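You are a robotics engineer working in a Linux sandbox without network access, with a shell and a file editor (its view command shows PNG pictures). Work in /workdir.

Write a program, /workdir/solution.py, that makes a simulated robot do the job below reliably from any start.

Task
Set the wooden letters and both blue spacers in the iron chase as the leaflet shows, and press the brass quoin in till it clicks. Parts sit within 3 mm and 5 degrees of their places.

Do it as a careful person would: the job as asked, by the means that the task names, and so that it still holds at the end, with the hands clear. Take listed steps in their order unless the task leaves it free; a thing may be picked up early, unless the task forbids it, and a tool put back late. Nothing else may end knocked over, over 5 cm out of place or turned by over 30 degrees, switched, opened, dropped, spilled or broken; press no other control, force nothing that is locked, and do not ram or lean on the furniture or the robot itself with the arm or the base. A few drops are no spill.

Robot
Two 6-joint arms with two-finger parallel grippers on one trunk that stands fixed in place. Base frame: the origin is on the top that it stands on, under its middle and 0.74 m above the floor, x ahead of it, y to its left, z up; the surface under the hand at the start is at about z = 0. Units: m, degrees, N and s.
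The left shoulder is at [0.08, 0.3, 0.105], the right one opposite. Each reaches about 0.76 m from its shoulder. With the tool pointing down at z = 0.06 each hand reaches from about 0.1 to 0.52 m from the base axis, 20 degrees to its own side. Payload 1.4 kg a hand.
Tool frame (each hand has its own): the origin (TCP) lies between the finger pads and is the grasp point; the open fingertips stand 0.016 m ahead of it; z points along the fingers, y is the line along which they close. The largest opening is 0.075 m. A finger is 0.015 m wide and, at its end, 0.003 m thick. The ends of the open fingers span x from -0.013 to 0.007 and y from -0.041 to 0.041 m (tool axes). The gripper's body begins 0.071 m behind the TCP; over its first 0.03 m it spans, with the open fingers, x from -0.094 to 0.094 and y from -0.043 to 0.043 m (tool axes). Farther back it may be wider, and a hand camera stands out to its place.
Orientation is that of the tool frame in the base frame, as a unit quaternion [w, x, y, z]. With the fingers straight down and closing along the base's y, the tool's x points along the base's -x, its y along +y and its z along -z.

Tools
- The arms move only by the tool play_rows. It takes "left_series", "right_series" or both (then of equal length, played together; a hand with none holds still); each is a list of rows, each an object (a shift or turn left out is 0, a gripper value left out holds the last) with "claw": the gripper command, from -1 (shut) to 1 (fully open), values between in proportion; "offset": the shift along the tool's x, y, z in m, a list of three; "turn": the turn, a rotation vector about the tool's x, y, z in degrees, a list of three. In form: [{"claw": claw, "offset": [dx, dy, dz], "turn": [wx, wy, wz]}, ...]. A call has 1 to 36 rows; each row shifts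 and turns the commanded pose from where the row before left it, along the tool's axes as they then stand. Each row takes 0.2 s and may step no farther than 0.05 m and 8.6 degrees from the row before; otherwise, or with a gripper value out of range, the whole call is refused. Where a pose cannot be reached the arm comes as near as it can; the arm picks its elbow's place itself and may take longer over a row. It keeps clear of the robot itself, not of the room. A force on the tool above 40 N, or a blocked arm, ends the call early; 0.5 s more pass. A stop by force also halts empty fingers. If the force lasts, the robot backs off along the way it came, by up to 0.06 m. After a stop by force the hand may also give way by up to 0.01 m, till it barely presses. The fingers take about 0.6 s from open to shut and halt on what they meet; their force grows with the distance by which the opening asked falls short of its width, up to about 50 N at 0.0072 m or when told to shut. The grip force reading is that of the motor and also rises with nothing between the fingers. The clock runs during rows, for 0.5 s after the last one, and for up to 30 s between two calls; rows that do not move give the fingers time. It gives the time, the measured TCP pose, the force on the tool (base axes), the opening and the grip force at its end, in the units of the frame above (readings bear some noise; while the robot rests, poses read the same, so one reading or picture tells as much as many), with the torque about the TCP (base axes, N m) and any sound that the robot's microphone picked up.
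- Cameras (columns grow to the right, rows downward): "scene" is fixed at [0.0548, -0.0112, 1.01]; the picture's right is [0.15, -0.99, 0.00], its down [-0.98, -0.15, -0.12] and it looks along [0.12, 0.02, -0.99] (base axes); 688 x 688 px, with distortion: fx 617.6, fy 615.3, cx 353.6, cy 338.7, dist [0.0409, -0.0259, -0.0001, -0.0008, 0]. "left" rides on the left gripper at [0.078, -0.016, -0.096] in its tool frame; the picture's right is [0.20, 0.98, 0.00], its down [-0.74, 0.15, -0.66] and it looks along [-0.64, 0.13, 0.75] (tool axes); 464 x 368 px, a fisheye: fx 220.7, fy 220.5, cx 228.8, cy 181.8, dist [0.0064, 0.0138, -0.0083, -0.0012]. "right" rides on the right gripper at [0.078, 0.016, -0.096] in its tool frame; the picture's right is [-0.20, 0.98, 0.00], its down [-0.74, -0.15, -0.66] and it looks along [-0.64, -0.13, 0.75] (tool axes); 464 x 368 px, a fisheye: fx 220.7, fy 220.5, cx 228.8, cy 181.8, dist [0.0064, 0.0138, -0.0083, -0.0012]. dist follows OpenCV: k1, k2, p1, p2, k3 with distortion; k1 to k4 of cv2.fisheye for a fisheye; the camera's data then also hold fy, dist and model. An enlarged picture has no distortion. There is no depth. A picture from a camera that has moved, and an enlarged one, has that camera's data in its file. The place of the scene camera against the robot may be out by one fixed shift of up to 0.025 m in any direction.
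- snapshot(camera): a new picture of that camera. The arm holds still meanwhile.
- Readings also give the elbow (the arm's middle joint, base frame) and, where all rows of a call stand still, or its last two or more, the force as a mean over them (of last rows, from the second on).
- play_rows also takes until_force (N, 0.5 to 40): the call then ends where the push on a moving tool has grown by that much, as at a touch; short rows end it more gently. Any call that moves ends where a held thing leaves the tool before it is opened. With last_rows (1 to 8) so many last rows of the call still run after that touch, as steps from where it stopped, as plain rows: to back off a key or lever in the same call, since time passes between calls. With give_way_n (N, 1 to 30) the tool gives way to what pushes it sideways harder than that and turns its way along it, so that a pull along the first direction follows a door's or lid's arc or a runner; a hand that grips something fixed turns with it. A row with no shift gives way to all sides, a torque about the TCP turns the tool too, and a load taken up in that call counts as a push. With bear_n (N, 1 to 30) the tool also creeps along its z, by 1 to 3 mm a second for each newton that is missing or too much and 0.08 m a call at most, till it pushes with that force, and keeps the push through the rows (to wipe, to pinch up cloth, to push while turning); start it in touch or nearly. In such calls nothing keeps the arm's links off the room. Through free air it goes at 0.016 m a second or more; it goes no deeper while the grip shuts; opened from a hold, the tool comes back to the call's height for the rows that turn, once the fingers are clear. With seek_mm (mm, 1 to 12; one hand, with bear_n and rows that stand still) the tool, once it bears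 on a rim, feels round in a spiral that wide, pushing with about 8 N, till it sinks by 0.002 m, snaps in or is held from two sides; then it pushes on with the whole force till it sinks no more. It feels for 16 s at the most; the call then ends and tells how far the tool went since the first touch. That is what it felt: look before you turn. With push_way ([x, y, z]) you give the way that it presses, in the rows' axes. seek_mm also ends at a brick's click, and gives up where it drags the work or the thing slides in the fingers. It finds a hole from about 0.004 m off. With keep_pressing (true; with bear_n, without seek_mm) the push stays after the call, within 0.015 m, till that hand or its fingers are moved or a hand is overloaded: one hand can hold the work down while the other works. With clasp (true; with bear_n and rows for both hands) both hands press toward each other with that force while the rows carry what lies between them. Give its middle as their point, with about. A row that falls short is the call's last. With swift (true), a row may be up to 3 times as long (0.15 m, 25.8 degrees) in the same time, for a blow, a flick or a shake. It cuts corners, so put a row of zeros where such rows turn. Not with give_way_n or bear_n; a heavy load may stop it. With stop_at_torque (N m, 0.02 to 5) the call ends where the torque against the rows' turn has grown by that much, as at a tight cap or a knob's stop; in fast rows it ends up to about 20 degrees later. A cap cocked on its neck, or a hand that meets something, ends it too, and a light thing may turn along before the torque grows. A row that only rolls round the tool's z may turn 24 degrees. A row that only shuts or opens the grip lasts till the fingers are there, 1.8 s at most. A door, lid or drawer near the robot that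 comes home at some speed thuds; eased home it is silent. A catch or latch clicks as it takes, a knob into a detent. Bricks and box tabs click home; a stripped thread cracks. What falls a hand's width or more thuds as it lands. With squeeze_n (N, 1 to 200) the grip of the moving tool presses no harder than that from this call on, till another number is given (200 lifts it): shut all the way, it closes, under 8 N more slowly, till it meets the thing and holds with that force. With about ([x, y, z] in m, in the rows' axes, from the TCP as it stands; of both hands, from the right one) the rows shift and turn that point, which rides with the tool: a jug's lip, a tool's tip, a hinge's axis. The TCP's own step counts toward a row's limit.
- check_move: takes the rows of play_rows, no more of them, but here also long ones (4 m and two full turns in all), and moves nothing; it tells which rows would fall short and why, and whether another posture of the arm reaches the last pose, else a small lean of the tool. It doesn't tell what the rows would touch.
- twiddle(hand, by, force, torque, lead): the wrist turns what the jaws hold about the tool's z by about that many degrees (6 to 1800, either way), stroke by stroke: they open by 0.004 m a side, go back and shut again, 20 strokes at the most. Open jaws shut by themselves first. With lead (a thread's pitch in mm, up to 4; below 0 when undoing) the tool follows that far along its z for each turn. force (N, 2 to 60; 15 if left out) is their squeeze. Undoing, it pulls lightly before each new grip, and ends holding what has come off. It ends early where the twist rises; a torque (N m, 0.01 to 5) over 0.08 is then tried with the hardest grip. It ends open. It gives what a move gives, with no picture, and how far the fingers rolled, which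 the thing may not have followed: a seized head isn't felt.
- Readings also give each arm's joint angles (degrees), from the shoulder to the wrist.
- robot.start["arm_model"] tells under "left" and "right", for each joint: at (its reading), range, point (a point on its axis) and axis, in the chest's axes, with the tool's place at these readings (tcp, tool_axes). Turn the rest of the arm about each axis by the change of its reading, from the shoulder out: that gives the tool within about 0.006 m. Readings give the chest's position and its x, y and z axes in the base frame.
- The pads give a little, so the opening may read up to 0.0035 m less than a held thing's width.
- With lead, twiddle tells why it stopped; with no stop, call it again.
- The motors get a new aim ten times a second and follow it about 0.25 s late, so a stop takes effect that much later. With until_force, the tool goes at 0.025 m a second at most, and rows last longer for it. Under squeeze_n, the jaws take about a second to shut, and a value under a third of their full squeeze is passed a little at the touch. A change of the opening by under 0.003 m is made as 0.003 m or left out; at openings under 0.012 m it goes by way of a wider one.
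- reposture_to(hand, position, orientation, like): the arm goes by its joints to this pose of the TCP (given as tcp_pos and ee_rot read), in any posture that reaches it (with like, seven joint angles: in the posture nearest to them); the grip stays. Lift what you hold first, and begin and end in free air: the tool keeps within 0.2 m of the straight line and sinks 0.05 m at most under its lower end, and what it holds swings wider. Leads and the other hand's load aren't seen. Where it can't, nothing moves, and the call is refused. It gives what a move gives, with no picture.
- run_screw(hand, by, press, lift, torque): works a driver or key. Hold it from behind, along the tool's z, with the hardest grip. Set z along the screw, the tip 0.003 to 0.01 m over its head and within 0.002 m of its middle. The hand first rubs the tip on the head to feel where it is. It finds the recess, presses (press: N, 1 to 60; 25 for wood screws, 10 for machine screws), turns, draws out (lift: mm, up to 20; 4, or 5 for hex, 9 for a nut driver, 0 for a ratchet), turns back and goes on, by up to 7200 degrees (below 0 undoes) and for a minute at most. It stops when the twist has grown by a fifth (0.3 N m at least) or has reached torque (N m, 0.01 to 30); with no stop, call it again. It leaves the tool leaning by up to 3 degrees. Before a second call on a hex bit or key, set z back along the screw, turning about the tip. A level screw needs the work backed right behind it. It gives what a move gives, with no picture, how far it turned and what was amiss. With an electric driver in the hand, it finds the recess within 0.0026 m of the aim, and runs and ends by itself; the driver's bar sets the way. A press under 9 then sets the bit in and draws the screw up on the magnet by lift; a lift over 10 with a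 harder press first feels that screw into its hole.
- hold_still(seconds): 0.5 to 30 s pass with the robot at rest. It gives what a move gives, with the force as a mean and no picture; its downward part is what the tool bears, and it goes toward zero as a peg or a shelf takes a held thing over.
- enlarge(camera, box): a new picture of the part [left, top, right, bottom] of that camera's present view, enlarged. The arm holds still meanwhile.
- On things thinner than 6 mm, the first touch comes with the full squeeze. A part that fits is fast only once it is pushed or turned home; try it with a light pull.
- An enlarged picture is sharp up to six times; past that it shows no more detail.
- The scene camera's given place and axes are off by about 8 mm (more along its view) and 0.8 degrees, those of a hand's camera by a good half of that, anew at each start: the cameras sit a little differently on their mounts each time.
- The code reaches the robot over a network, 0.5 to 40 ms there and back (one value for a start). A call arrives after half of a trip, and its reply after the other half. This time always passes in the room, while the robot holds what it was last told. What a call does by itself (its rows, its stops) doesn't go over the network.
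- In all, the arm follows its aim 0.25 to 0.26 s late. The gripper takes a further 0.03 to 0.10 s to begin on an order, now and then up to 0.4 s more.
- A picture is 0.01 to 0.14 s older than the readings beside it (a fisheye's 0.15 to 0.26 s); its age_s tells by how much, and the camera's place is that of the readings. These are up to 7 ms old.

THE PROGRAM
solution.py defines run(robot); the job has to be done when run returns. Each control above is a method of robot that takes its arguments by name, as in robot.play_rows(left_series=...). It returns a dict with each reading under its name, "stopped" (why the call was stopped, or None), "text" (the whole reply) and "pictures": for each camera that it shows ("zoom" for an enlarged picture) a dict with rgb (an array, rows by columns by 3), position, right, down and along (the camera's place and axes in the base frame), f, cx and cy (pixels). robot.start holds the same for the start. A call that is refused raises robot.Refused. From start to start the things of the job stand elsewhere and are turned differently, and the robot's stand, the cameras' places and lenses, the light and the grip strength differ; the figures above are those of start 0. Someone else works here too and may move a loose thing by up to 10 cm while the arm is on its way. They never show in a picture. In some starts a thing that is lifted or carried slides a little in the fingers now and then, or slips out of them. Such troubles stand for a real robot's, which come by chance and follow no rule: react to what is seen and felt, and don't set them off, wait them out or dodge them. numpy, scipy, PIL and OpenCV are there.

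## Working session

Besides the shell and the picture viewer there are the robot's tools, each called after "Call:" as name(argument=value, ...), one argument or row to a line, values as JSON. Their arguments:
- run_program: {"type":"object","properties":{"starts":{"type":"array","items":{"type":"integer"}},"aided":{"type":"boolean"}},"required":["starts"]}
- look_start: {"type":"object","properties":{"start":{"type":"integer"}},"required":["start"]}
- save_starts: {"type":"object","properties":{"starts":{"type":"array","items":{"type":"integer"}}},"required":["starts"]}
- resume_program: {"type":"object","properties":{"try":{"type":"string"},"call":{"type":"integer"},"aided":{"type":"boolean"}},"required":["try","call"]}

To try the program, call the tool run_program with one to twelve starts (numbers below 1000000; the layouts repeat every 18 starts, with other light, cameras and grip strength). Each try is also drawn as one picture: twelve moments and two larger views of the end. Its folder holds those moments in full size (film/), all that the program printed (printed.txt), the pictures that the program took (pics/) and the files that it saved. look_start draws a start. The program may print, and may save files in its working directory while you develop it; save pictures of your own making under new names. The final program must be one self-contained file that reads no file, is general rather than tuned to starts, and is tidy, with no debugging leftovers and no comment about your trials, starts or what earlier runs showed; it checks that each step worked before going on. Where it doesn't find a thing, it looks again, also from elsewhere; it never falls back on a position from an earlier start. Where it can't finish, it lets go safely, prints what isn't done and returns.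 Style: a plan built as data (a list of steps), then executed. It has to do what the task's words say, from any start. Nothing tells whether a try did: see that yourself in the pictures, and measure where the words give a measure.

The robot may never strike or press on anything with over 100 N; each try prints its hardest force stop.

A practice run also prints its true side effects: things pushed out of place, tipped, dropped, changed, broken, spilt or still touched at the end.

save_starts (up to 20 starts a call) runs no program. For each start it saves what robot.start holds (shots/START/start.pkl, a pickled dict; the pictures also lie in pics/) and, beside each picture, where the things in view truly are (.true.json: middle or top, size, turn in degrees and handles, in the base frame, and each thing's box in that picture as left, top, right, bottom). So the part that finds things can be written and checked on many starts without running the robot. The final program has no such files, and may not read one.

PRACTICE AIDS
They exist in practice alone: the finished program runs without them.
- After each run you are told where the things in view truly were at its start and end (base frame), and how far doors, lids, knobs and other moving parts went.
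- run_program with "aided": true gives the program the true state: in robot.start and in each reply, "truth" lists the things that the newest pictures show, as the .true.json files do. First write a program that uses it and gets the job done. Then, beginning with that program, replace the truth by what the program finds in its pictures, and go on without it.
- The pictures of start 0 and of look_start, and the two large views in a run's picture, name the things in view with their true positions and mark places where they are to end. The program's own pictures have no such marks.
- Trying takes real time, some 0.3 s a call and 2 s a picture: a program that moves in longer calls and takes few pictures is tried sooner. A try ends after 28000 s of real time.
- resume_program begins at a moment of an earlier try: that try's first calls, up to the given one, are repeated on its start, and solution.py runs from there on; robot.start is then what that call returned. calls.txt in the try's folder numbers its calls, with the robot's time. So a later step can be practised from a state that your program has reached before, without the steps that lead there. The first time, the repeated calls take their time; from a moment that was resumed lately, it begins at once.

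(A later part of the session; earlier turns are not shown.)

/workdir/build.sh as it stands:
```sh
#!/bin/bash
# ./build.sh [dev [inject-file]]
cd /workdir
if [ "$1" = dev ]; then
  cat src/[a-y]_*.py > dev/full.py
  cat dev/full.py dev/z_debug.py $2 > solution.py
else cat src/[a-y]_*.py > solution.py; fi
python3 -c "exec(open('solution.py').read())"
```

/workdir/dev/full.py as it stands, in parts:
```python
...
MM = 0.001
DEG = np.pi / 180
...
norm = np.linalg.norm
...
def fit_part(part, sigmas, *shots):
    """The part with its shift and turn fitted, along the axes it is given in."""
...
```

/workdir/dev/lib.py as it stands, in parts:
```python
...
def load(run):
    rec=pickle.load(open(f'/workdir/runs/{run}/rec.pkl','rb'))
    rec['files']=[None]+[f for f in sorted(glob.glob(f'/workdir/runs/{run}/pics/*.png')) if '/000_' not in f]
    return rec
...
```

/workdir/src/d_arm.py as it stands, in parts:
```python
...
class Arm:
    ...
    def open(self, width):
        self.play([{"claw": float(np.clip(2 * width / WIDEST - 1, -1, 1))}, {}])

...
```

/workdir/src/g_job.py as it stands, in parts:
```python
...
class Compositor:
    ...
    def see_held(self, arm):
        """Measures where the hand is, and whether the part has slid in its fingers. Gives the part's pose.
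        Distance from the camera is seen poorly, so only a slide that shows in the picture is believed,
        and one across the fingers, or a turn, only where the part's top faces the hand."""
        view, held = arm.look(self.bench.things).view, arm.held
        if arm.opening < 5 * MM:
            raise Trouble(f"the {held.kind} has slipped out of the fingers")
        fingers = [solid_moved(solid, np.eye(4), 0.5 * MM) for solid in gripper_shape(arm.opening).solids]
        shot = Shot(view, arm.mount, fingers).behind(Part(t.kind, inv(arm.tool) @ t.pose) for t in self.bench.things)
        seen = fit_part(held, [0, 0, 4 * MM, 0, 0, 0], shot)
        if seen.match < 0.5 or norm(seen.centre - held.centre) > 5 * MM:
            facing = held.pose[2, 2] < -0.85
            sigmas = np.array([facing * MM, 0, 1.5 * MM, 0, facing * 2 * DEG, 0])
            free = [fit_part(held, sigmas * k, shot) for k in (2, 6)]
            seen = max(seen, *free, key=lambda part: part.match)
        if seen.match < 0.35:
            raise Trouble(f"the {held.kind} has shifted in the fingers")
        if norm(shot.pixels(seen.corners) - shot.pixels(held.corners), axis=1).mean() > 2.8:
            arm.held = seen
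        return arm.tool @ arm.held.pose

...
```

View /workdir/pics/a.png

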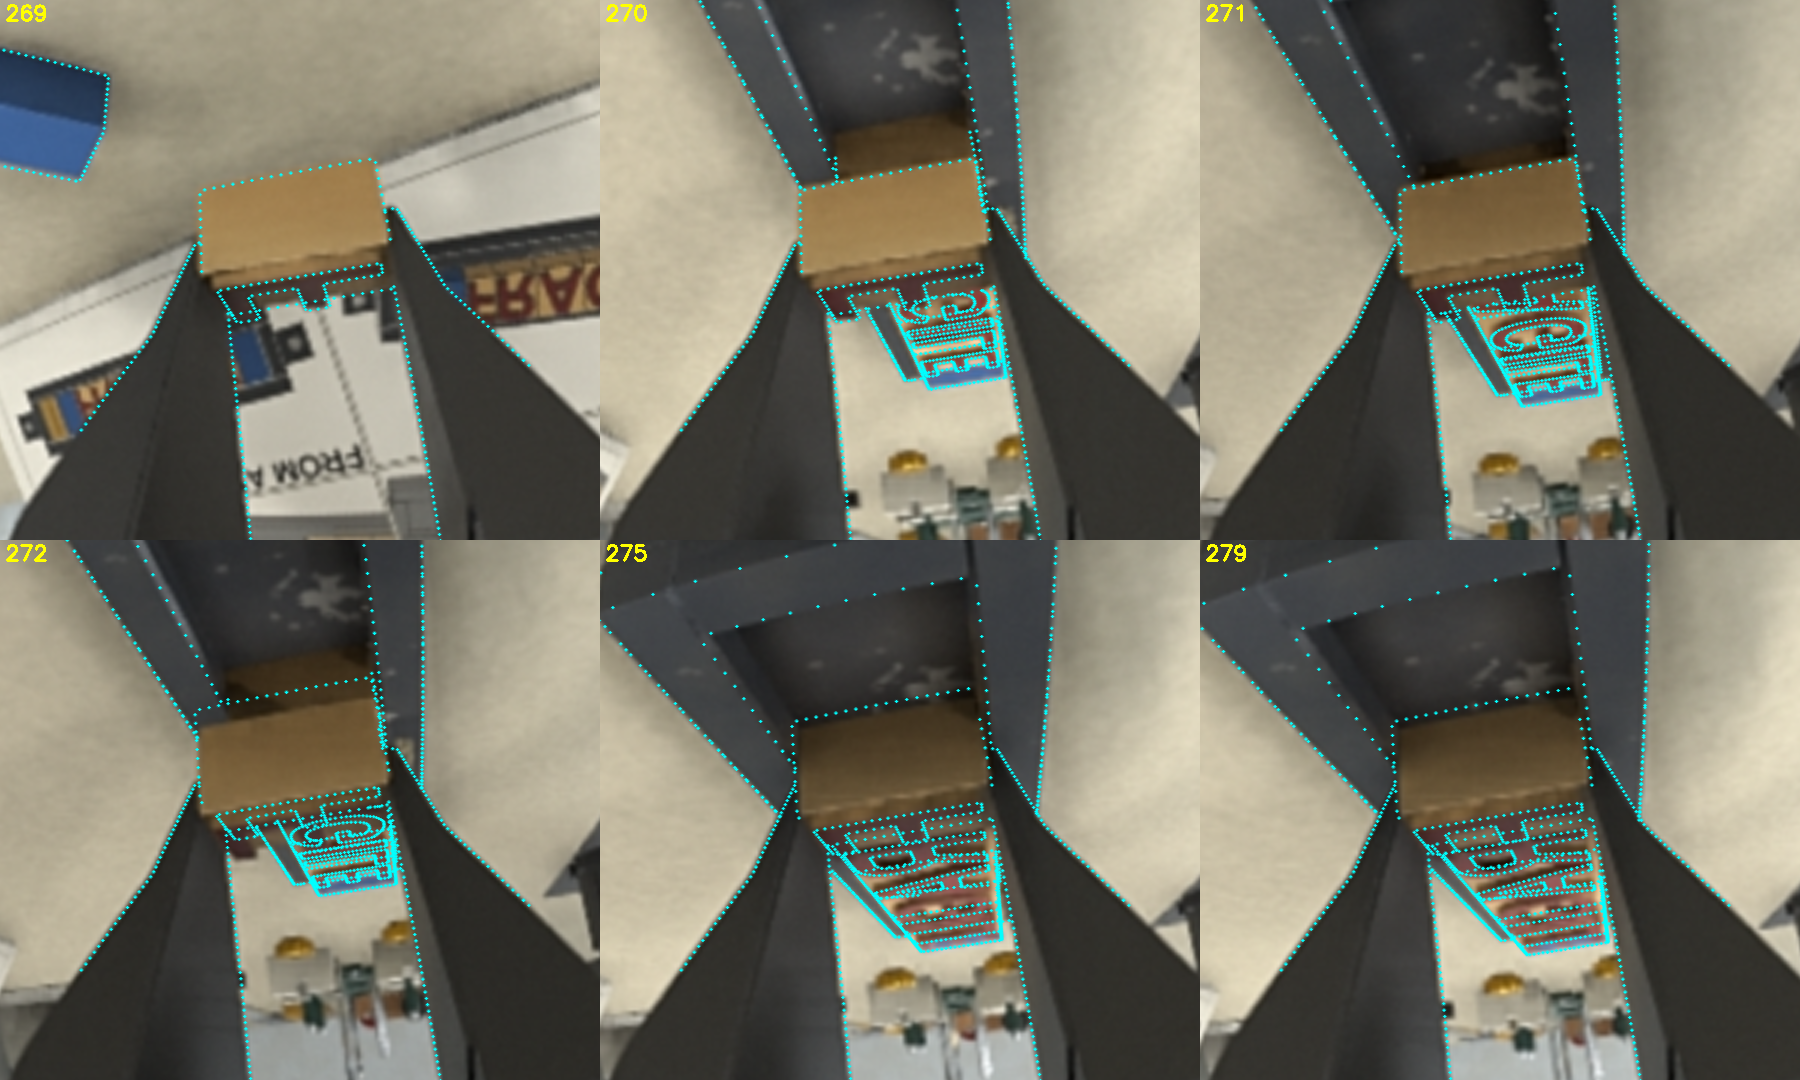

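```bash
cd /workdir && python3 - <<'EOF'
p='src/g_job.py';s=open(p).read()
old='''            sigmas = np.array([facing * MM, 0, 1.5 * MM, 0, facing * 2 * DEG, 0])
            free = [fit_part(held, sigmas * k, shot) for k in (2, 6)]
            seen = max(seen, *free, key=lambda part: part.match)
'''
new='''            freer = fit_part(held, [facing * 2 * MM, 0, 3 * MM, 0, facing * 4 * DEG, 0], shot)
            seen = max(seen, freer, key=lambda part: part.match)
'''
assert old in s
open(p,'w').write(s.replace(old,new))
EOF
python3 dev/t25.py 034_start46 53 54 55; cp pics/a.png pics/b.png; python3 dev/t25.py 034_start42 196 197 198; python3 -c "
import cv2,numpy as np
cv2.imwrite('pics/a.png',np.vstack([cv2.imread('pics/b.png'),cv2.imread('pics/a.png')]))"; cat src/d_arm.py
```

```text
# ------------------------------------------------------------------ the arms

class Trouble(Exception):
    """A step did not go as planned, so the bench has to be looked over again."""


JOINTS = [0, 1, 3, 4, 5, 6]                                         # the third reading is no joint
FRICTION = np.array([0.42, 1.12, 0.92, 0.55, 0.6, 0.62]) * DEG      # a motor trails its aim by this
BACKLASH = np.array([0.23, 0.08, 0.02, 0.06, 0.08, 0.07]) * DEG     # and its link trails it by this
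PASSING = np.array([0.15, 0.1, 0.1, 0.25, 0.2, 0.15]) * DEG         # errors that change with posture
SCATTER = np.array([0.1, 0.2, 0.25, 0.2, 0.12, 0.12]) * DEG         # how far off a joint comes to rest
WEIGHTS = np.array([1, 1, 1, 0.04, 0.04, 0.04])                     # weighs turns against shifts
READY = np.array([0, 5, 92, 72, 90, 0]) * DEG
PARKED = READY - [70 * DEG, 0, 0, 0, 0, 0]
LEANT_AWAY = np.array([-135, 30, 65, 74, 90, 0]) * DEG
UPPER_ARM = 0.26
WIDEST = 0.075
POST = [column(0, 0, 0.02, 1), column(0, 0, 0.052, 0.075)]          # the scene camera stands on it
STAND = [column(0, 0, 0.035, 1), column(0, 0, 0.066, 0.14), *box((-0.056, -0.12, 0), (0.056, 0.12, 0.04)).solids]


class Arm:
    """One arm. Its errors against the map are learnt from what its camera sees:
    the base's shift and turn, the tool's shift, and lasting and passing joint offsets."""

    def __init__(self, robot, side):
        start = robot.start
        model = start["arm_model"][side]
        chest = pose(start["chest position"], np.transpose(start["chest axes"]))
        self.robot, self.side = robot, side
        self.zero = np.radians(model["at"])[JOINTS]
        self.range = np.radians(model["range"])[JOINTS].T
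        self.points = apply(chest, model["point"])[JOINTS]
        self.axes = np.array(model["axis"])[JOINTS] @ chest[:3, :3].T
        self.axes /= norm(self.axes, axis=1, keepdims=True)
        self.home = chest @ pose(model["tcp"], Rotation.from_matrix(np.transpose(model["tool_axes"])).as_matrix())
        self.stand = [solid_moved(solid, flat(*self.points[0, :2], 0)) for solid in STAND]
        self.way_out = [PARKED, LEANT_AWAY] if self.hides_bench(start["pictures"]["scene"]["position"]) else [PARKED]
        self.forget()
        self.trail = np.array([FRICTION, FRICTION])     # going backwards and forwards
        self.links = self.zero
        self.note(start)
        self.mount = inv(self.read) @ View(start["pictures"][side]).given
        self.calibrated = False
        self.aim = None         # the joints last commanded; None where the robot has set its own aim
        self.held = None        # the part in the fingers, with its pose in the tool frame

    def hides_bench(self, eye):
        """Whether the elbow of the upright arm stands between the eye and the work."""
        elbow = self.points[1] + UPPER_ARM * UP
        x, y, _ = eye + (elbow - eye) * eye[2] / (eye[2] - elbow[2])
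        return x > 0.15 and abs(y) < 0.46

    def forget(self):
        self.errors = np.zeros(21)
        self.cov = spread([12 * MM] * 2, 3 * MM, [0.7 * DEG] * 3, [1.2 * MM] * 3,
                          [0.4 * DEG] * 3, [2.1 * DEG] * 3, PASSING)
        self.trust = 0          # rises with each look that fits the map, and falls with each that does not

    def note(self, reply):
        """Takes in the readings of a reply."""
        w, x, y, z = reply[self.side + "_ee_rot"]
        self.read = pose(reply[self.side + "_tcp_pos"], Rotation.from_quat([x, y, z, w]).as_matrix())
        self.opening = reply[self.side + "_width"]
        self.motors = np.radians(reply[self.side + "_joint angles"])[JOINTS]
        links = np.clip(self.links, self.motors - BACKLASH, self.motors + BACKLASH)
        kept = 0.92 * np.exp(-norm(links - self.links))
        fading = np.r_[np.ones(15), np.full(6, kept)]
        self.links, self.errors = links, self.errors * fading
        self.cov = self.cov * np.outer(fading, fading) + spread(np.zeros(15), PASSING) * (1 - kept ** 2)
        return reply

    def chain(self, q):
        """The tool's pose as the robot reckons it, and its change with each joint."""
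        T, lines = np.eye(4), []
        for point, axis, angle in zip(self.points, self.axes, q - self.zero):
            lines.append((T[:3, :3] @ point + T[:3, 3], T[:3, :3] @ axis))
            R = cv2.Rodrigues(axis * angle)[0]
            T = T @ pose(point - R @ point, R)
        T = T @ self.home
        points, axes = np.transpose(lines, (1, 0, 2))
        return T, np.vstack([np.cross(axes, T[:3, 3] - points).T, axes.T])

    def tool_at(self, q, errors=None):
        e = self.errors if errors is None else errors
        return nudge(e[:6]) @ self.chain(q + e[9:15] + e[15:])[0] @ pose(e[6:9])

    @property
    def tool(self):
        return self.tool_at(self.links)

    @property
    def camera(self):
        return self.tool @ self.mount

    @property
    def parked(self):
        return np.abs(self.links - self.way_out[-1]).max() < 5 * DEG

    @property
    def limits(self):
        """Both the aim and the true angle of a joint have to stay in its range."""
        (low, high), offsets = self.range, self.errors[9:15]
        return (low + np.maximum(FRICTION + 0.6 * DEG, 1.8 * DEG - offsets),
                high - np.maximum(FRICTION + 0.6 * DEG, 1.8 * DEG + offsets))

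    @property
    def outline(self):
        """Points on the hand and on what it holds, in the tool frame."""
        return np.vstack([gripper_points(self.opening)] + ([self.held.corners] if self.held else []))

    def solve(self, goal):
        """Joints that put the tool at the goal; at a joint's limit the tool leans instead.
        Also tells whether the goal is met."""
        e, (low, high) = self.errors, self.limits
        goal = inv(nudge(e[:6])) @ goal @ pose(-e[6:9])
        q, offsets = READY.copy(), e[9:15] + e[15:]
        reach = goal[:3, 3] - self.points[0]
        q[0] = np.sign(self.axes[0, 2]) * np.arctan2(reach[1], reach[0])
        T, J = self.chain(q)
        q[5] = gap(T, goal)[3:] @ J[3:, 5]
        for _ in range(25):
            q = np.clip(q, low, high)
            T, J = self.chain(q + offsets)
            miss, free = gap(T, goal) * WEIGHTS, np.ones(6, bool)
            for _ in range(2):
                A = J * WEIGHTS[:, None] * free
                step = np.linalg.solve(A.T @ A + 1e-6 * np.eye(6), A.T @ miss)
                free &= np.where(step > 0, q < high, q > low)
            if np.abs(step).max() < 1e-4:
                break
            q = q + step * min(1, 0.5 / np.abs(step).max())
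        return np.clip(q, low, high), norm(miss) < 0.2 * MM

    def take_aim(self):
        """Lifts the hand into free air and sets the robot's aim to where it stands, so that it is known again.
        The robot refuses that where the arm is close to its body, so there the arm backs away first."""
        for _ in range(5):
            if self.read[2, 3] < 0.07:
                with suppress(Trouble):
                    self.play([{"offset": (self.read[2, :3] * 0.01).tolist()}] * 4 + [{}] * 2)
            T, self.aim = self.chain(self.motors)[0], self.motors
            x, y, z, w = Rotation.from_matrix(T[:3, :3]).as_quat().tolist()
            with suppress(self.robot.Refused):
                return self.note(self.robot.reposture_to(
                    hand=self.side, position=T[:3, 3].tolist(), orientation=[w, x, y, z],
                    like=np.degrees(np.insert(self.aim, 2, 0)).tolist()))
            with suppress(Trouble):
                self.glide(self.links + 0.15 * (READY - self.links), touching=True)
            self.aim = None
        raise Trouble(f"the {self.side} arm is stuck")

    def play(self, rows):
        """Plays rows. The aim is unknown afterwards unless they all ran as given."""
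        aim, self.aim = self.aim, None
        for first in range(0, len(rows), 36):
            reply = self.note(self.robot.play_rows(**{self.side + "_series": rows[first:first + 36]}))
            if reply["stopped"] or "out of reach" in reply["text"]:
                raise Trouble(f"the {self.side} arm stopped: {reply['stopped'] or 'out of reach'}")
        self.aim = aim
        return reply

    def rows(self, aims):
        """One row for each of these aims of the joints."""
        path = [self.chain(q)[0] for q in [self.aim, *aims]]
        steps = [inv(a) @ b for a, b in zip(path, path[1:])]
        return [{"offset": T[:3, 3].tolist(), "turn": np.degrees(rotvec(T)).tolist()} for T in steps]

    def falls_short(self, aims):
        return "fall short" in self.robot.check_move(**{self.side + "_series": self.rows(aims)})["text"]

    def follow(self, aims):
        """Goes through the aims, and waits for the arm."""
        rows, self.aim = self.rows(aims), aims[-1]
        return self.play(rows + [{}] * 3)

    def push(self, shift):
        """Moves the aim on, to press harder on what the hand touches."""
        way = np.linalg.solve(self.chain(self.aim)[1], np.r_[shift, 0, 0, 0])
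        return self.follow([self.aim + way / 2, self.aim + way])

    def glide(self, q, pace=0.04, touching=False):
        """Moves straight in joint space. Friction and backlash are taken up first, and joints
        that stay are eased. In free air, each move shows anew how far the motors trail."""
        if self.aim is None:
            self.take_aim()
        way, before = q - self.links, self.motors
        sign = np.sign(way).astype(int)
        which = (sign > 0).astype(int), np.arange(6)
        load = np.r_[1, max(norm(self.chain(q)[0][:2, 3] - self.points[0, :2]) / 0.28, 0.8), 1, 1, 1, 1]
        first = np.where(sign, self.links + sign * (self.trail[which] * load + BACKLASH), before)
        easing = np.linspace(self.aim, first, 2 + int(np.abs(first - self.aim).sum() / (8 * DEG)))[1:]
        tenths = [self.chain(first + way * t)[0] for t in np.linspace(0, 1, 11)]
        steps = np.array([gap(a, b) for a, b in zip(tenths, tenths[1:])])
        count = 10 * max(norm(steps[:, :3], axis=1).max() / pace, norm(steps[:, 3:], axis=1).max() / (8 * DEG))
        speed = np.ones(1) if count < 0.4 else np.r_[1 / 3, 2 / 3, np.ones(max(int(count) - 1, 0)), 2 / 3, 1 / 3]
        reply = self.follow([*easing, *first + np.outer(np.cumsum(speed) / speed.sum(), way)])
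        if not touching:
            seen = np.clip(sign * (self.aim - self.motors) / load, 0.2 * FRICTION, 2 * FRICTION) - self.trail[which]
            slid = sign * (self.motors - before) > 0.15 * DEG
            self.trail[which] += np.where(slid, 0.5 * seen, np.maximum(seen, 0))
        return reply

    def go(self, goal, pace=0.04, touching=False):
        """A joint that starts to move scatters, so one with little to do rests if others can make up for it."""
        way = self.solve(goal)[0] - self.links
        J = self.chain(self.links + way)[1] * WEIGHTS[:, None]
        options = []
        for moving in product((False, True), repeat=6):
            if (moving | (np.abs(way) < 1.5 * DEG)).all():
                rest = J @ (way * np.logical_not(moving))
                more = np.linalg.lstsq(J * moving, rest)[0]
                error = norm(np.r_[rest - J @ more, norm(J, axis=0) * SCATTER * moving])
                options.append((error, (way + more) * moving))
        way = min(options, key=lambda option: option[0])[1]
        return self.glide(self.links + way, pace, touching)

    def open(self, width):
        self.play([{"claw": float(np.clip(2 * width / WIDEST - 1, -1, 1))}, {}])

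    def calibrate(self):
        """Finds how the camera sits on the hand from the outline of the fingers."""
        view = View(self.robot.enlarge(camera=self.side, box=[132, 90, 332, 290])["pictures"]["zoom"])
        given, fingers = self.mount, Shape(gripper_shape(self.opening).edges, HOUSING.solids)

        def sights_at(x):
            seen = Shot(view, given @ nudge(x)).shows(fingers)
            return [Sight(view, fingers.edges[seen], lambda x: inv(given @ nudge(x)))]

        result = fit(sights_at, spread([5 * MM] * 3, [0.6 * DEG] * 3))
        if result.match > 0.7:
            self.mount, self.calibrated = given @ nudge(result.x), True

    def shot(self, view, camera):
        """A picture from the hand, in which the fingers and what they hold hide things."""
        own = gripper_shape(self.opening) + (self.held.shape if self.held else NOTHING)
        return Shot(view, camera, [solid_moved(solid, camera @ inv(self.mount), 1.5 * MM) for solid in own.solids])

    def look(self, things):
        """Takes a picture, and learns from the known things in it where the hand truly is."""
        view, camera = View(self.robot.snapshot(camera=self.side)["pictures"][self.side]), self.camera
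        near = sum((t.shape for t in things if norm(t.pose[:3, 3] - camera[:3, 3]) < 0.4), NOTHING)
        moves = [inv(camera) @ self.tool_at(self.links, self.errors + d) @ self.mount for d in np.eye(21) * 1e-4]
        H = np.transpose([np.r_[T[:3, 3], rotvec(T)] for T in moves]) / 1e-4
        prior = H @ self.cov @ H.T

        def sights_at(x):
            seen = self.shot(view, camera @ nudge(x)).shows(near)
            return [Sight(view, near.edges[seen], lambda x: inv(camera @ nudge(x)))]

        result = fit(sights_at, prior)
        if result.match > 0.4:
            gain = self.cov @ H.T @ np.linalg.inv(prior)
            self.errors = self.errors + gain @ result.x
            self.cov = self.cov - gain @ (prior - result.cov) @ gain.T
        if len(sights_at(result.x)[0].edges) > 100:
            self.trust = min(self.trust + 1, 4) if result.match > 0.5 else max(self.trust - 1, 0)
        return self.shot(view, self.camera)
```

View /workdir/pics/a.png

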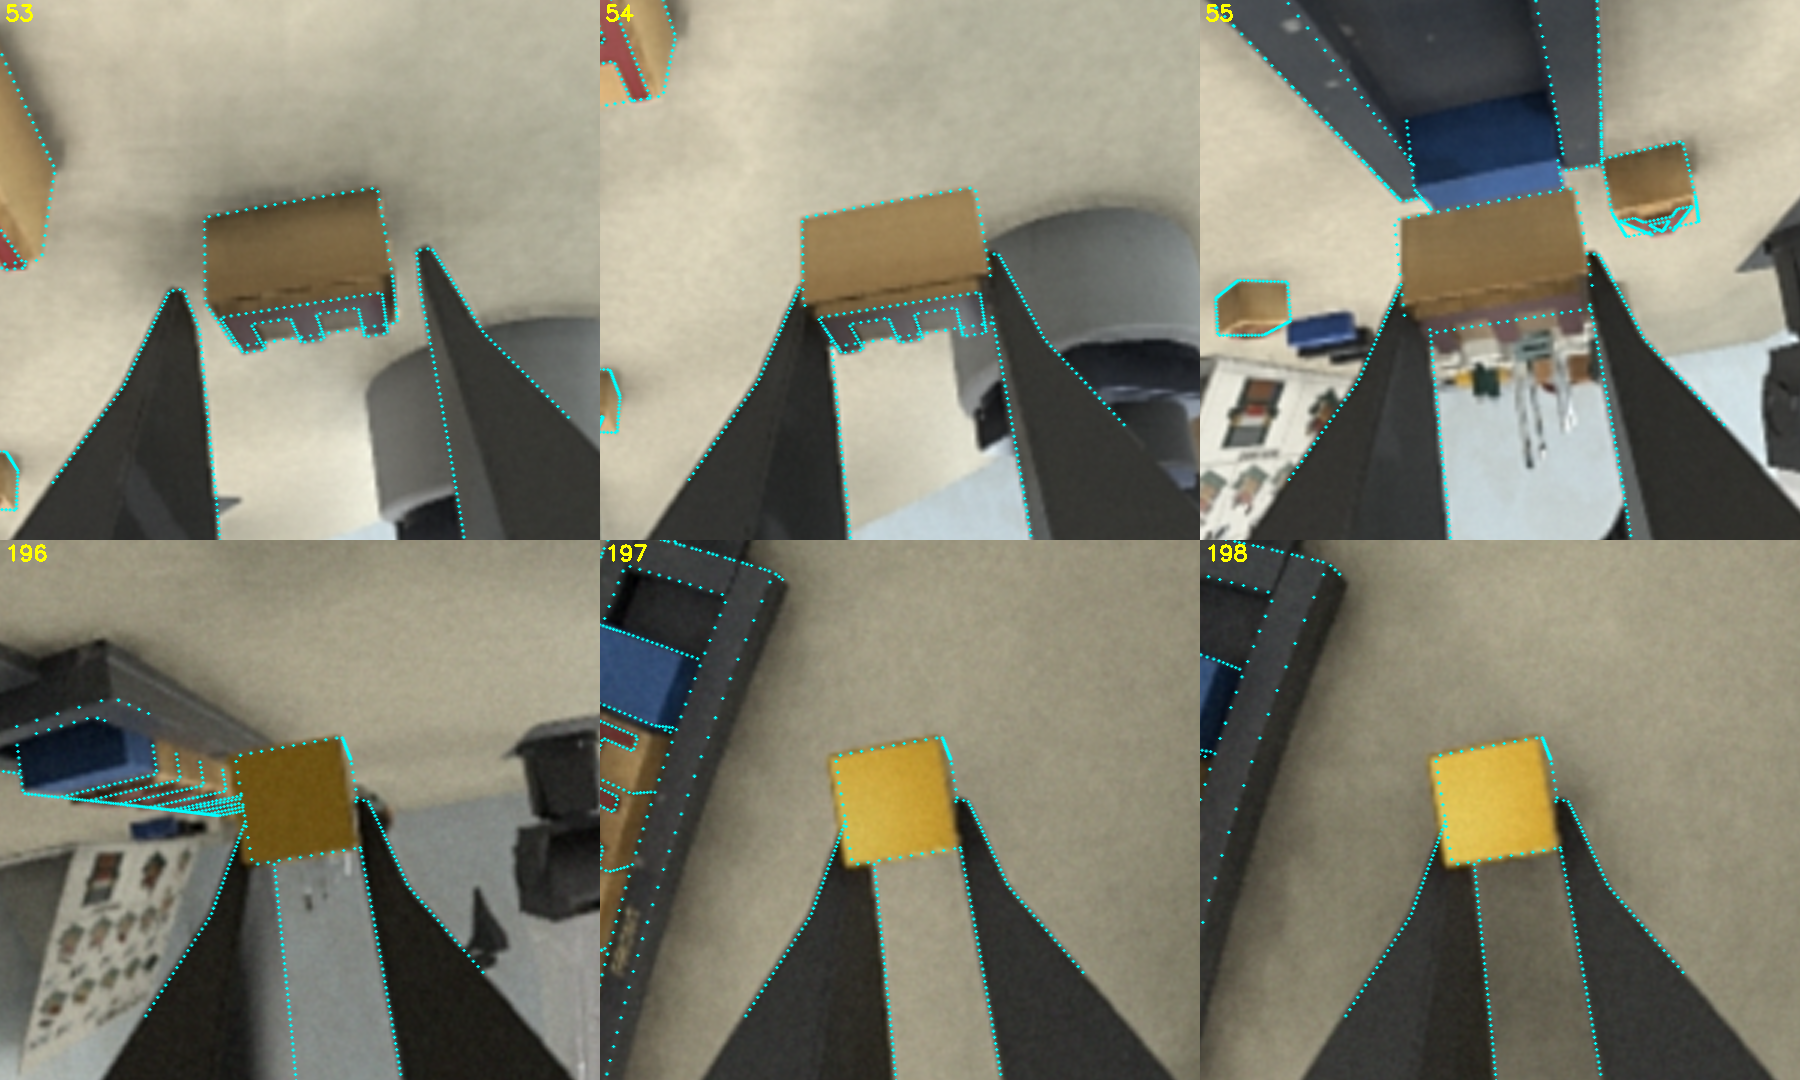

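```bash
cd /workdir && sed -i 's/if seen.match < 0.35:/if seen.match < 0.3:/' src/g_job.py && grep -n "seen.match <" src/g_job.py && ./build.sh dev && cat dev/sum.sh
```

```text
86:        if seen.match < 0.3:
102:        if seen.match < 0.5 or norm(seen.centre - held.centre) > 5 * MM:
106:        if seen.match < 0.3:
#!/bin/bash
# dev/sum.sh 019
for d in /workdir/runs/$1_start*; do echo "== $d"; grep -hE "UNSEEN|TROUBLE|EXAMINE|INJECT|Traceback|NOTE|REFUSED|UNSEEN|END|Error|stopover|roll|aside" $d/dbg.txt | cut -c1-${2:-220}; grep -h "  row" $d/dbg.txt | tail -1 | cut -c1-400; tail -1 $d/printed.txt | cut -c1-200; done
```

Call:
run_program(
  starts=[109,90,100,30],
  aided=true,
)

```text
start 109: the program ran to its end; ended at 684 s after 486 calls; force stops 0; side effects: none; picture: runs/041_start109/film.png
truly, at the start (base frame, m): blue spacer middle [0.387, 0.202, 0.01], turned -156.0 degrees; letter e block middle [0.436, 0.051, 0.012], turned -17.0 degrees; letter l block middle [0.203, -0.013, 0.012], turned 153.0 degrees; letter i block middle [0.302, -0.359, 0.012], turned -42.0 degrees; letter g block middle [0.115, 0.138, 0.012], turned 7.0 degrees; letter a block middle [0.421, -0.087, 0.012], turned -41.0 degrees; letter r block middle [0.414, -0.155, 0.012], turned 147.0 degrees; letter f block middle [0.153, -0.121, 0.012], turned -39.0 degrees; blue spacer middle [0.396, -0.273, 0.01], turned 151.0 degrees; spring quoin middle [0.283, -0.26, 0.01], turned -129.0 degrees; bearing block middle [0.348, 0.32, 0.018], turned -88.0 degrees; paper fence middle [0.427, 0.26, 0.008], turned -90.0 degrees; bearing cap middle [0.442, 0.32, 0.008], turned -93.0 degrees; thumb nut middle [0.342, 0.255, 0.008], turned -90.0 degrees;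 bearing block middle [0.348, 0.38, 0.018], turned -88.0 degrees; bearing cap middle [0.442, 0.38, 0.008], turned -93.0 degrees
truly, at the end (base frame, m): blue spacer middle [0.277, -0.146, 0.016], turned 90.0 degrees; letter e block middle [0.277, 0.006, 0.018], turned -90.0 degrees; letter l block middle [0.277, -0.014, 0.018], turned -90.0 degrees; letter i block middle [0.277, -0.03, 0.018], turned 90.0 degrees; letter g block middle [0.277, -0.05, 0.018], turned -90.0 degrees; letter a block middle [0.277, -0.078, 0.018], turned -90.0 degrees; letter r block middle [0.277, -0.105, 0.018], turned -90.0 degrees; letter f block middle [0.277, -0.126, 0.018], turned -90.0 degrees; blue spacer middle [0.277, 0.028, 0.016], turned -90.0 degrees; spring quoin middle [0.277, -0.169, 0.016], turned -90.0 degrees
set the L in place 3: the L is not where it was
Done.

start 90: the program ran to its end; ended at 804 s after 548 calls; force stops 0; side effects: none; picture: runs/041_start90/film.png
truly, at the start (base frame, m): blue spacer middle [0.284, 0.251, 0.01], turned 19.0 degrees; letter e block middle [0.191, 0.077, 0.012], turned 171.0 degrees; letter l block middle [0.418, -0.203, 0.012], turned -24.0 degrees; letter i block middle [0.352, 0.095, 0.012], turned 142.0 degrees; letter g block middle [0.395, 0.251, 0.012], turned -27.0 degrees; letter a block middle [0.395, -0.008, 0.012], turned 11.0 degrees; letter r block middle [0.081, -0.152, 0.012], turned 77.0 degrees; letter f block middle [0.137, 0.092, 0.012], turned -81.0 degrees; blue spacer middle [0.39, -0.265, 0.01], turned 73.0 degrees; spring quoin middle [0.379, -0.104, 0.01], turned -112.0 degrees; paper fence middle [0.427, 0.36, 0.008], turned -90.0 degrees; thumb nut middle [0.342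, 0.355, 0.008], turned -90.0 degrees; bearing block middle [0.348, 0.42, 0.018], turned -88.0 degrees; bearing cap middle [0.442, 0.42, 0.008], turned -93.0 degrees; thumb nut middle [0.257, 0.355, 0.008], turned -90.0 degrees; bearing block middle [0.256, 0.42, 0.018], turned -92.0 degrees
truly, at the end (base frame, m): blue spacer middle [0.277, 0.128, 0.016], turned -90.0 degrees; letter e block middle [0.277, 0.106, 0.018], turned -90.0 degrees; letter l block middle [0.277, 0.086, 0.018], turned -90.0 degrees; letter i block middle [0.277, 0.07, 0.018], turned 90.0 degrees; letter g block middle [0.277, 0.05, 0.018], turned -90.0 degrees; letter a block middle [0.277, 0.022, 0.018], turned -90.0 degrees; letter r block middle [0.277, -0.005, 0.018], turned -90.0 degrees; letter f block middle [0.277, -0.026, 0.018], turned -90.0 degrees; blue spacer middle [0.277, -0.046, 0.016], turned 89.0 degrees; spring quoin middle [0.277, -0.069, 0.016], turned -90.0 degrees
Done.

start 100: the program ran to its end; ended at 900 s after 605 calls; force stops 0; side effects: none; picture: runs/041_start100/film.png
truly, at the start (base frame, m): blue spacer middle [0.312, 0.128, 0.01], turned -25.0 degrees; letter e block middle [0.109, -0.062, 0.012], turned -56.0 degrees; letter l block middle [0.374, -0.214, 0.012], turned -173.0 degrees; letter i block middle [0.216, -0.201, 0.012], turned 148.0 degrees; letter g block middle [0.374, 0.215, 0.012], turned -51.0 degrees; letter a block middle [0.177, 0.15, 0.012], turned 10.0 degrees; letter r block middle [0.354, -0.071, 0.012], turned 154.0 degrees; letter f block middle [0.176, -0.081, 0.012], turned -155.0 degrees; blue spacer middle [0.282, -0.025, 0.01], turned 109.0 degrees; spring quoin middle [0.165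, -0.201, 0.01], turned -134.0 degrees; paper fence middle [0.377, 0.31, 0.008], turned -90.0 degrees; bearing cap middle [0.392, 0.37, 0.008], turned -93.0 degrees; thumb nut middle [0.292, 0.305, 0.008], turned -90.0 degrees; bearing block middle [0.298, 0.37, 0.018], turned -88.0 degrees; bearing cap middle [0.392, 0.43, 0.008], turned -93.0 degrees; bearing block middle [0.298, 0.43, 0.018], turned -88.0 degrees
truly, at the end (base frame, m): blue spacer middle [0.227, 0.078, 0.016], turned -90.0 degrees; letter e block middle [0.227, 0.056, 0.018], turned -90.0 degrees; letter l block middle [0.227, 0.035, 0.018], turned -90.0 degrees; letter i block middle [0.227, 0.02, 0.018], turned 90.0 degrees; letter g block middle [0.227, 0.0, 0.018], turned -90.0 degrees; letter a block middle [0.227, -0.028, 0.018], turned -90.0 degrees; letter r block middle [0.227, -0.055, 0.018], turned -90.0 degrees; letter f block middle [0.227, -0.076, 0.018], turned -90.0 degrees; blue spacer middle [0.227, -0.096, 0.016], turned 90.0 degrees; spring quoin middle [0.227, -0.119, 0.016], turned -90.0 degrees
set the quoin in place 10: the left hand did not get to its place
Done.

start 30: the program ran to its end; ended at 747 s after 540 calls; force stops 0; side effects: none; picture: runs/041_start30/film.png
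truly, at the start (base frame, m): blue spacer middle [0.311, 0.173, 0.01], turned 34.0 degrees; letter e block middle [0.298, 0.028, 0.012], turned 117.0 degrees; letter l block middle [0.132, -0.049, 0.012], turned -42.0 degrees; letter i block middle [0.173, -0.187, 0.012], turned -16.0 degrees; letter g block middle [0.39, 0.216, 0.012], turned 75.0 degrees; letter a block middle [0.276, 0.337, 0.012], turned -30.0 degrees; letter r block middle [0.375, 0.07, 0.012], turned -176.0 degrees; letter f block middle [0.279, 0.276, 0.012], turned -37.0 degrees; blue spacer middle [0.321, -0.173, 0.01], turned -157.0 degrees; spring quoin middle [0.334, -0.052, 0.01], turned 74.0 degrees; paper fence middle [0.377, 0.41, 0.008], turned -90.0 degrees; thumb nut middle [0.292, 0.405, 0.008], turned -90.0 degrees; bearing cap middle [0.392, 0.47, 0.008], turned -93.0 degrees; bearing block middle [0.298, 0.47, 0.018], turned -88.0 degrees; leaflet middle [0.559, 0.119, 0.133], turned -97.0 degrees; thumb nut middle [0.207, 0.405, 0.008], turned -90.0 degrees
truly, at the end (base frame, m): blue spacer middle [0.227, 0.178, 0.016], turned -90.0 degrees; letter e block middle [0.227, 0.156, 0.018], turned -90.0 degrees; letter l block middle [0.227, 0.136, 0.018], turned -90.0 degrees; letter i block middle [0.227, 0.12, 0.018], turned 90.0 degrees; letter g block middle [0.227, 0.1, 0.018], turned -90.0 degrees; letter a block middle [0.227, 0.072, 0.018], turned -90.0 degrees; letter r block middle [0.227, 0.045, 0.018], turned -90.0 degrees; letter f block middle [0.227, 0.024, 0.018], turned -90.0 degrees; blue spacer middle [0.227, 0.004, 0.016], turned -89.0 degrees; spring quoin middle [0.227, -0.019, 0.016], turned 91.0 degrees; bearing block middle [0.206, 0.53, 0.018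], turned -92.0 degrees; bearing block middle [0.206, 0.47, 0.018], turned -92.0 degrees; bearing block middle [0.298, 0.53, 0.018], turned -88.0 degrees; bearing block middle [0.298, 0.47, 0.018], turned -88.0 degrees; thumb nut middle [0.207, 0.405, 0.008], turned -90.0 degrees; thumb nut middle [0.292, 0.405, 0.008], turned -90.0 degrees
Done.
```

```bash
cd /workdir && dev/sum.sh 041 170; grep -B22 -A3 "TROUBLE" runs/041_start100/dbg.txt | cut -c1-190; python3 - <<'EOF'
import pickle,numpy as np
for n in (109,90,100,30):
    rec=pickle.load(open(f'/workdir/runs/041_start{n}/rec.pkl','rb'))
    print(n,{s:round(float(np.degrees(min(g['q'][0] for g in rec['glides'] if g['side']==s)))) for s in('left','right')}, max(round(float(np.linalg.norm(c[2][s+'_contact_force']))) for c in rec['calls'] for s in('left','right')))
EOF
```

```text
== /workdir/runs/041_start100
[119 160.2 p57] PLAN 1 E stopover left cost 0.68 0.56 w 22 from [ 86.28 -74.01   0.  ] -56 to [114. -20.   0.] -90 up [0. 0. 1.] [0. 0. 1.] t 2.2
[422 597.2 p161] PLAN 8 spacer stopover left cost 0.08 0.0 w 22 from [258.33 -36.83   0.  ] 109 to [296. -36.   0.] 0 up [0. 0. 1.] [0. 0. 1.] t 2.7
[494 707.8 p186] PLAN 9 quoin stopover left cost 8.62 1.16 w 20 from [ 141.75 -213.3     0.  ] 46 to [296. -46.   0.] 0 up [0. 0. 1.] [0. 0. 1.] t 4.6
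[508 737.3 p191] TROUBLE the left hand did not get to its place
[509 738.3 p191] NOTE play_rows None ['left hand out of reach, approached as far as the arm can: row 2 (row 2: joint 4 at its end (1 is at the shoulder); short by 0.007 m
[509 738.3 p191] TROUBLE the left arm stopped: out of reach
[518 754.1 p194] PLAN 9 quoin stopover left cost 8.88 3.67 w 36 from [ 140.32 -215.46    0.  ] 45 to [296. -46.   0.] 60 up [0. 0. 1.] [0. 0. 1.] t 4.2
[597 883.4 p218] NOTE play_rows None ['heard: snap']
[605 900.0 p220] END 586 70 MB 191
[605 900.0 p220]   row [('spacer', 0.94, -0.5, 0.0), ('E', 1.0, -0.2, 0.0), ('L', 0.77, -0.3, 0.0), ('I', 0.72, -0.4, 0.0), ('G', 0.84, -0.4, 0.0), ('A', 0.73, -0.7, 0.0), ('R', 0.87, -0.7, 0.0), ('F', 0.99, -1.1, 0.0), ('spacer', 0.77, 0.2, 0.0), ('quoin', 0.78, 0.2, -0.0)]
Done.
== /workdir/runs/041_start109
[134 186.3 p61] TROUBLE the L is not where it was
[221 299.1 p95] PLAN 4 G stopover right cost 5.15 3.07 w 27 from [108.55 145.92   0.  ] 7 to [180. 102.   0.] 0 up [0. 0. 1.] [0. 0. 1.] t 4.4
[479 670.0 p186] NOTE play_rows None ['heard: snap']
[486 683.8 p188] END 469 41 MB 196
[486 683.8 p188]   row [('spacer', 1.0, 0.2, 0.0), ('E', 0.88, 0.3, 0.0), ('L', 0.7, 0.1, 0.0), ('I', 0.74, -0.0, 0.0), ('G', 0.82, 0.0, -0.0), ('A', 0.82, -0.3, 0.0), ('R', 0.84, -0.4, 0.0), ('F', 1.0, -0.8, 0.0), ('spacer', 0.93, 0.3, 0.0), ('quoin', 1.0, 0.5, 0.0)]
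Done.
== /workdir/runs/041_start30
[111 136.8 p52] PLAN 1 E stopover right cost 0.4 0.0 w 36 from [295.15  37.18   0.  ] 118 to [132.  84.   0.] -30 up [0. 0. 1.] [0. 0. 1.] t 2.0
[182 234.3 p74] PLAN 2 L stopover right cost 0.18 0.0 w 20 from [130.07 -41.25   0.  ] -42 to [ 168. -100.    0.] 30 up [0. 0. 1.] [0. 0. 1.] t 1.2
[532 730.8 p194] NOTE play_rows None ['heard: snap']
[540 746.7 p196]   UNSEEN [('spring quoin', [0.227, -0.019, 0.016], 91.0, 1)]
[540 746.7 p196] END 505 46 MB 196
[540 746.7 p196]   row [('spacer', 0.94, 0.5, 0.0), ('E', 0.94, 0.2, 0.0), ('L', 0.73, 0.1, 0.0), ('I', 0.72, -0.0, 0.0), ('G', 0.85, -0.0, 0.0), ('A', 0.84, -0.4, 0.0), ('R', 0.83, -0.4, 0.0), ('F', 0.79, -0.8, 0.0), ('spacer', 1.0, -0.8, 0.0), ('quoin', 0.98, 0.3, 0.0)]
Done.
== /workdir/runs/041_start90
[136 203.1 p59] PLAN 2 L stopover right cost 0.5 0.0 w 20 from [ 427.44 -192.4     0.  ] -25 to [198. -96.   0.] 0 up [0. 0. 1.] [0. 0. 1.] t 3.7
[330 483.1 p129] PLAN 6 R stopover left cost 17.93 3.67 w 36 from [  89.97 -139.51    0.  ] 76 to [144. -76.   0.] 0 up [0. 0. 1.] [0. 0. 1.] t 4.5
[540 787.1 p192] NOTE play_rows None ['heard: snap']
[548 803.7 p194] END 517 45 MB 191
[548 803.7 p194]   row [('spacer', 0.96, 0.1, 0.0), ('E', 0.99, 0.2, -0.0), ('L', 0.7, 0.2, -0.0), ('I', 0.73, 0.1, -0.0), ('G', 0.83, 0.1, 0.0), ('A', 0.81, -0.2, 0.0), ('R', 0.85, -0.3, -0.0), ('F', 0.8, -0.6, 0.0), ('spacer', 0.64, -1.0, -0.0), ('quoin', 0.81, 0.5, -0.0)]
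Done.
[486 692.8 p184]   go r [ 203.44 -112.6    34.01] miss [ 0.2  -0.21  0.02 -0.06 -0.07 -0.  ] F [-1.5, -0.8, -0.6]
[487 693.9 p184]   open 48.0 48.099999999999994 0.0
[488 696.0 p184]   go r [ 205.33 -112.3    73.  ] miss [ 0.01 -0.51  0.67 -0.28  0.09 -0.01] F [-0.1, -0.5, -1.4]
[494 707.8 p186] SURVEY loose [('quoin', 0.75)] odd []
[494 707.8 p186]   row [('spacer', 0.94, -0.4, 0.0), ('E', 1.0, -0.2, 0.0), ('L', 0.76, -0.3, 0.0), ('I', 0.71, -0.4, 0.0), ('G', 0.83, -0.3, 0.0), ('A', 0.73, -0.6, 0.0), ('R', 0.84, -0.6, 
[494 707.8 p186] PLAN 9 quoin stopover left cost 8.62 1.16 w 20 from [ 141.75 -213.3     0.  ] 46 to [296. -46.   0.] 0 up [0. 0. 1.] [0. 0. 1.] t 4.6
[495 714.0 p186]   open 26.0 25.8 0.0
[499 726.8 p186]   go l [ 138.53 -210.17   73.  ] miss [-5.57  3.42 -6.21 -1.86 -0.16 -0.18] F [0.7, -2.2, 1.9]
[500 726.8 p187]   locate l 0.73 [-0.51  0.39 -0.68  0.16  0.09 -0.1 ]
[500 726.8 p187]   see quoin [ 0.38 -0.67  0.    0.    0.    0.15]
[501 729.4 p187]   go l [ 138.9  -210.84   44.61] miss [-0.25  8.56 -5.37  1.14  0.48 -0.  ] F [-1.3, 4.6, 1.3]
[502 729.4 p188]   locate l 0.7 [ 1.64  0.18 -0.03 -0.02 -0.04  0.14]
[502 729.4 p188]   see quoin [-0.13 -0.09  0.    0.    0.    0.19]
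[503 732.0 p188]   go l [ 138.77 -210.94   44.61] miss [-2.06 -4.07 -9.25 -0.86  0.43 -0.14] F [-0.6, 0.4, 2.0]
[504 732.0 p189]   locate l 0.54 [-1.97 -0.16 -0.7   0.08  0.16 -0.17]
[504 732.0 p189]   see quoin [-1.26 -3.51  0.    0.    0.    0.34]
[505 734.9 p189]   go l [ 137.49 -214.47   44.61] miss [ -2.1    6.53 -10.08   0.62   0.17  -0.3 ] F [-0.2, -4.2, -1.3]
[506 734.9 p190]   locate l 0.69 [ 0.18 -0.43 -0.47 -0.08  0.05  0.01]
[506 734.9 p190]   see quoin [-0.16 -0.14  0.    0.    0.   -0.78]
[507 737.3 p190]   go l [ 137.38 -214.57   44.61] miss [ -1.73   7.93 -17.07   1.85   0.4   -0.14] F [-2.1, 3.9, 0.4]
[508 737.3 p191]   locate l 0.71 [-2.36 -0.96  1.2  -0.22  0.1  -0.18]
[508 737.3 p191]   see quoin [-0.04  0.17  0.    0.    0.   -1.06]
[508 737.3 p191] TROUBLE the left hand did not get to its place
[509 738.3 p191] NOTE play_rows None ['left hand out of reach, approached as far as the arm can: row 2 (row 2: joint 4 at its end (1 is at the shoulder); short by 0.007 m and 0.0 degrees)']
[509 738.3 p191] TROUBLE the left arm stopped: out of reach
[511 741.2 p191]   go l [ 133.72 -205.61   73.  ] miss [-0.54  3.51  2.9  -2.39 -0.55  0.02] F [0.7, -2.3, -0.2]
[518 754.1 p194] SURVEY loose [('quoin', 0.76)] odd []
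[518 754.1 p194]   row [('spacer', 0.94, -0.4, 0.0), ('E', 0.99, -0.2, 0.0), ('L', 0.76, -0.3, 0.0), ('I', 0.71, -0.4, 0.0), ('G', 0.83, -0.3, 0.0), ('A', 0.73, -0.6, 0.0), ('R', 0.84, -0.6,
109 {'left': -135, 'right': -70} 19
90 {'left': -135, 'right': -135} 16
100 {'left': -135, 'right': -135} 15
30 {'left': -70, 'right': -135} 17
```

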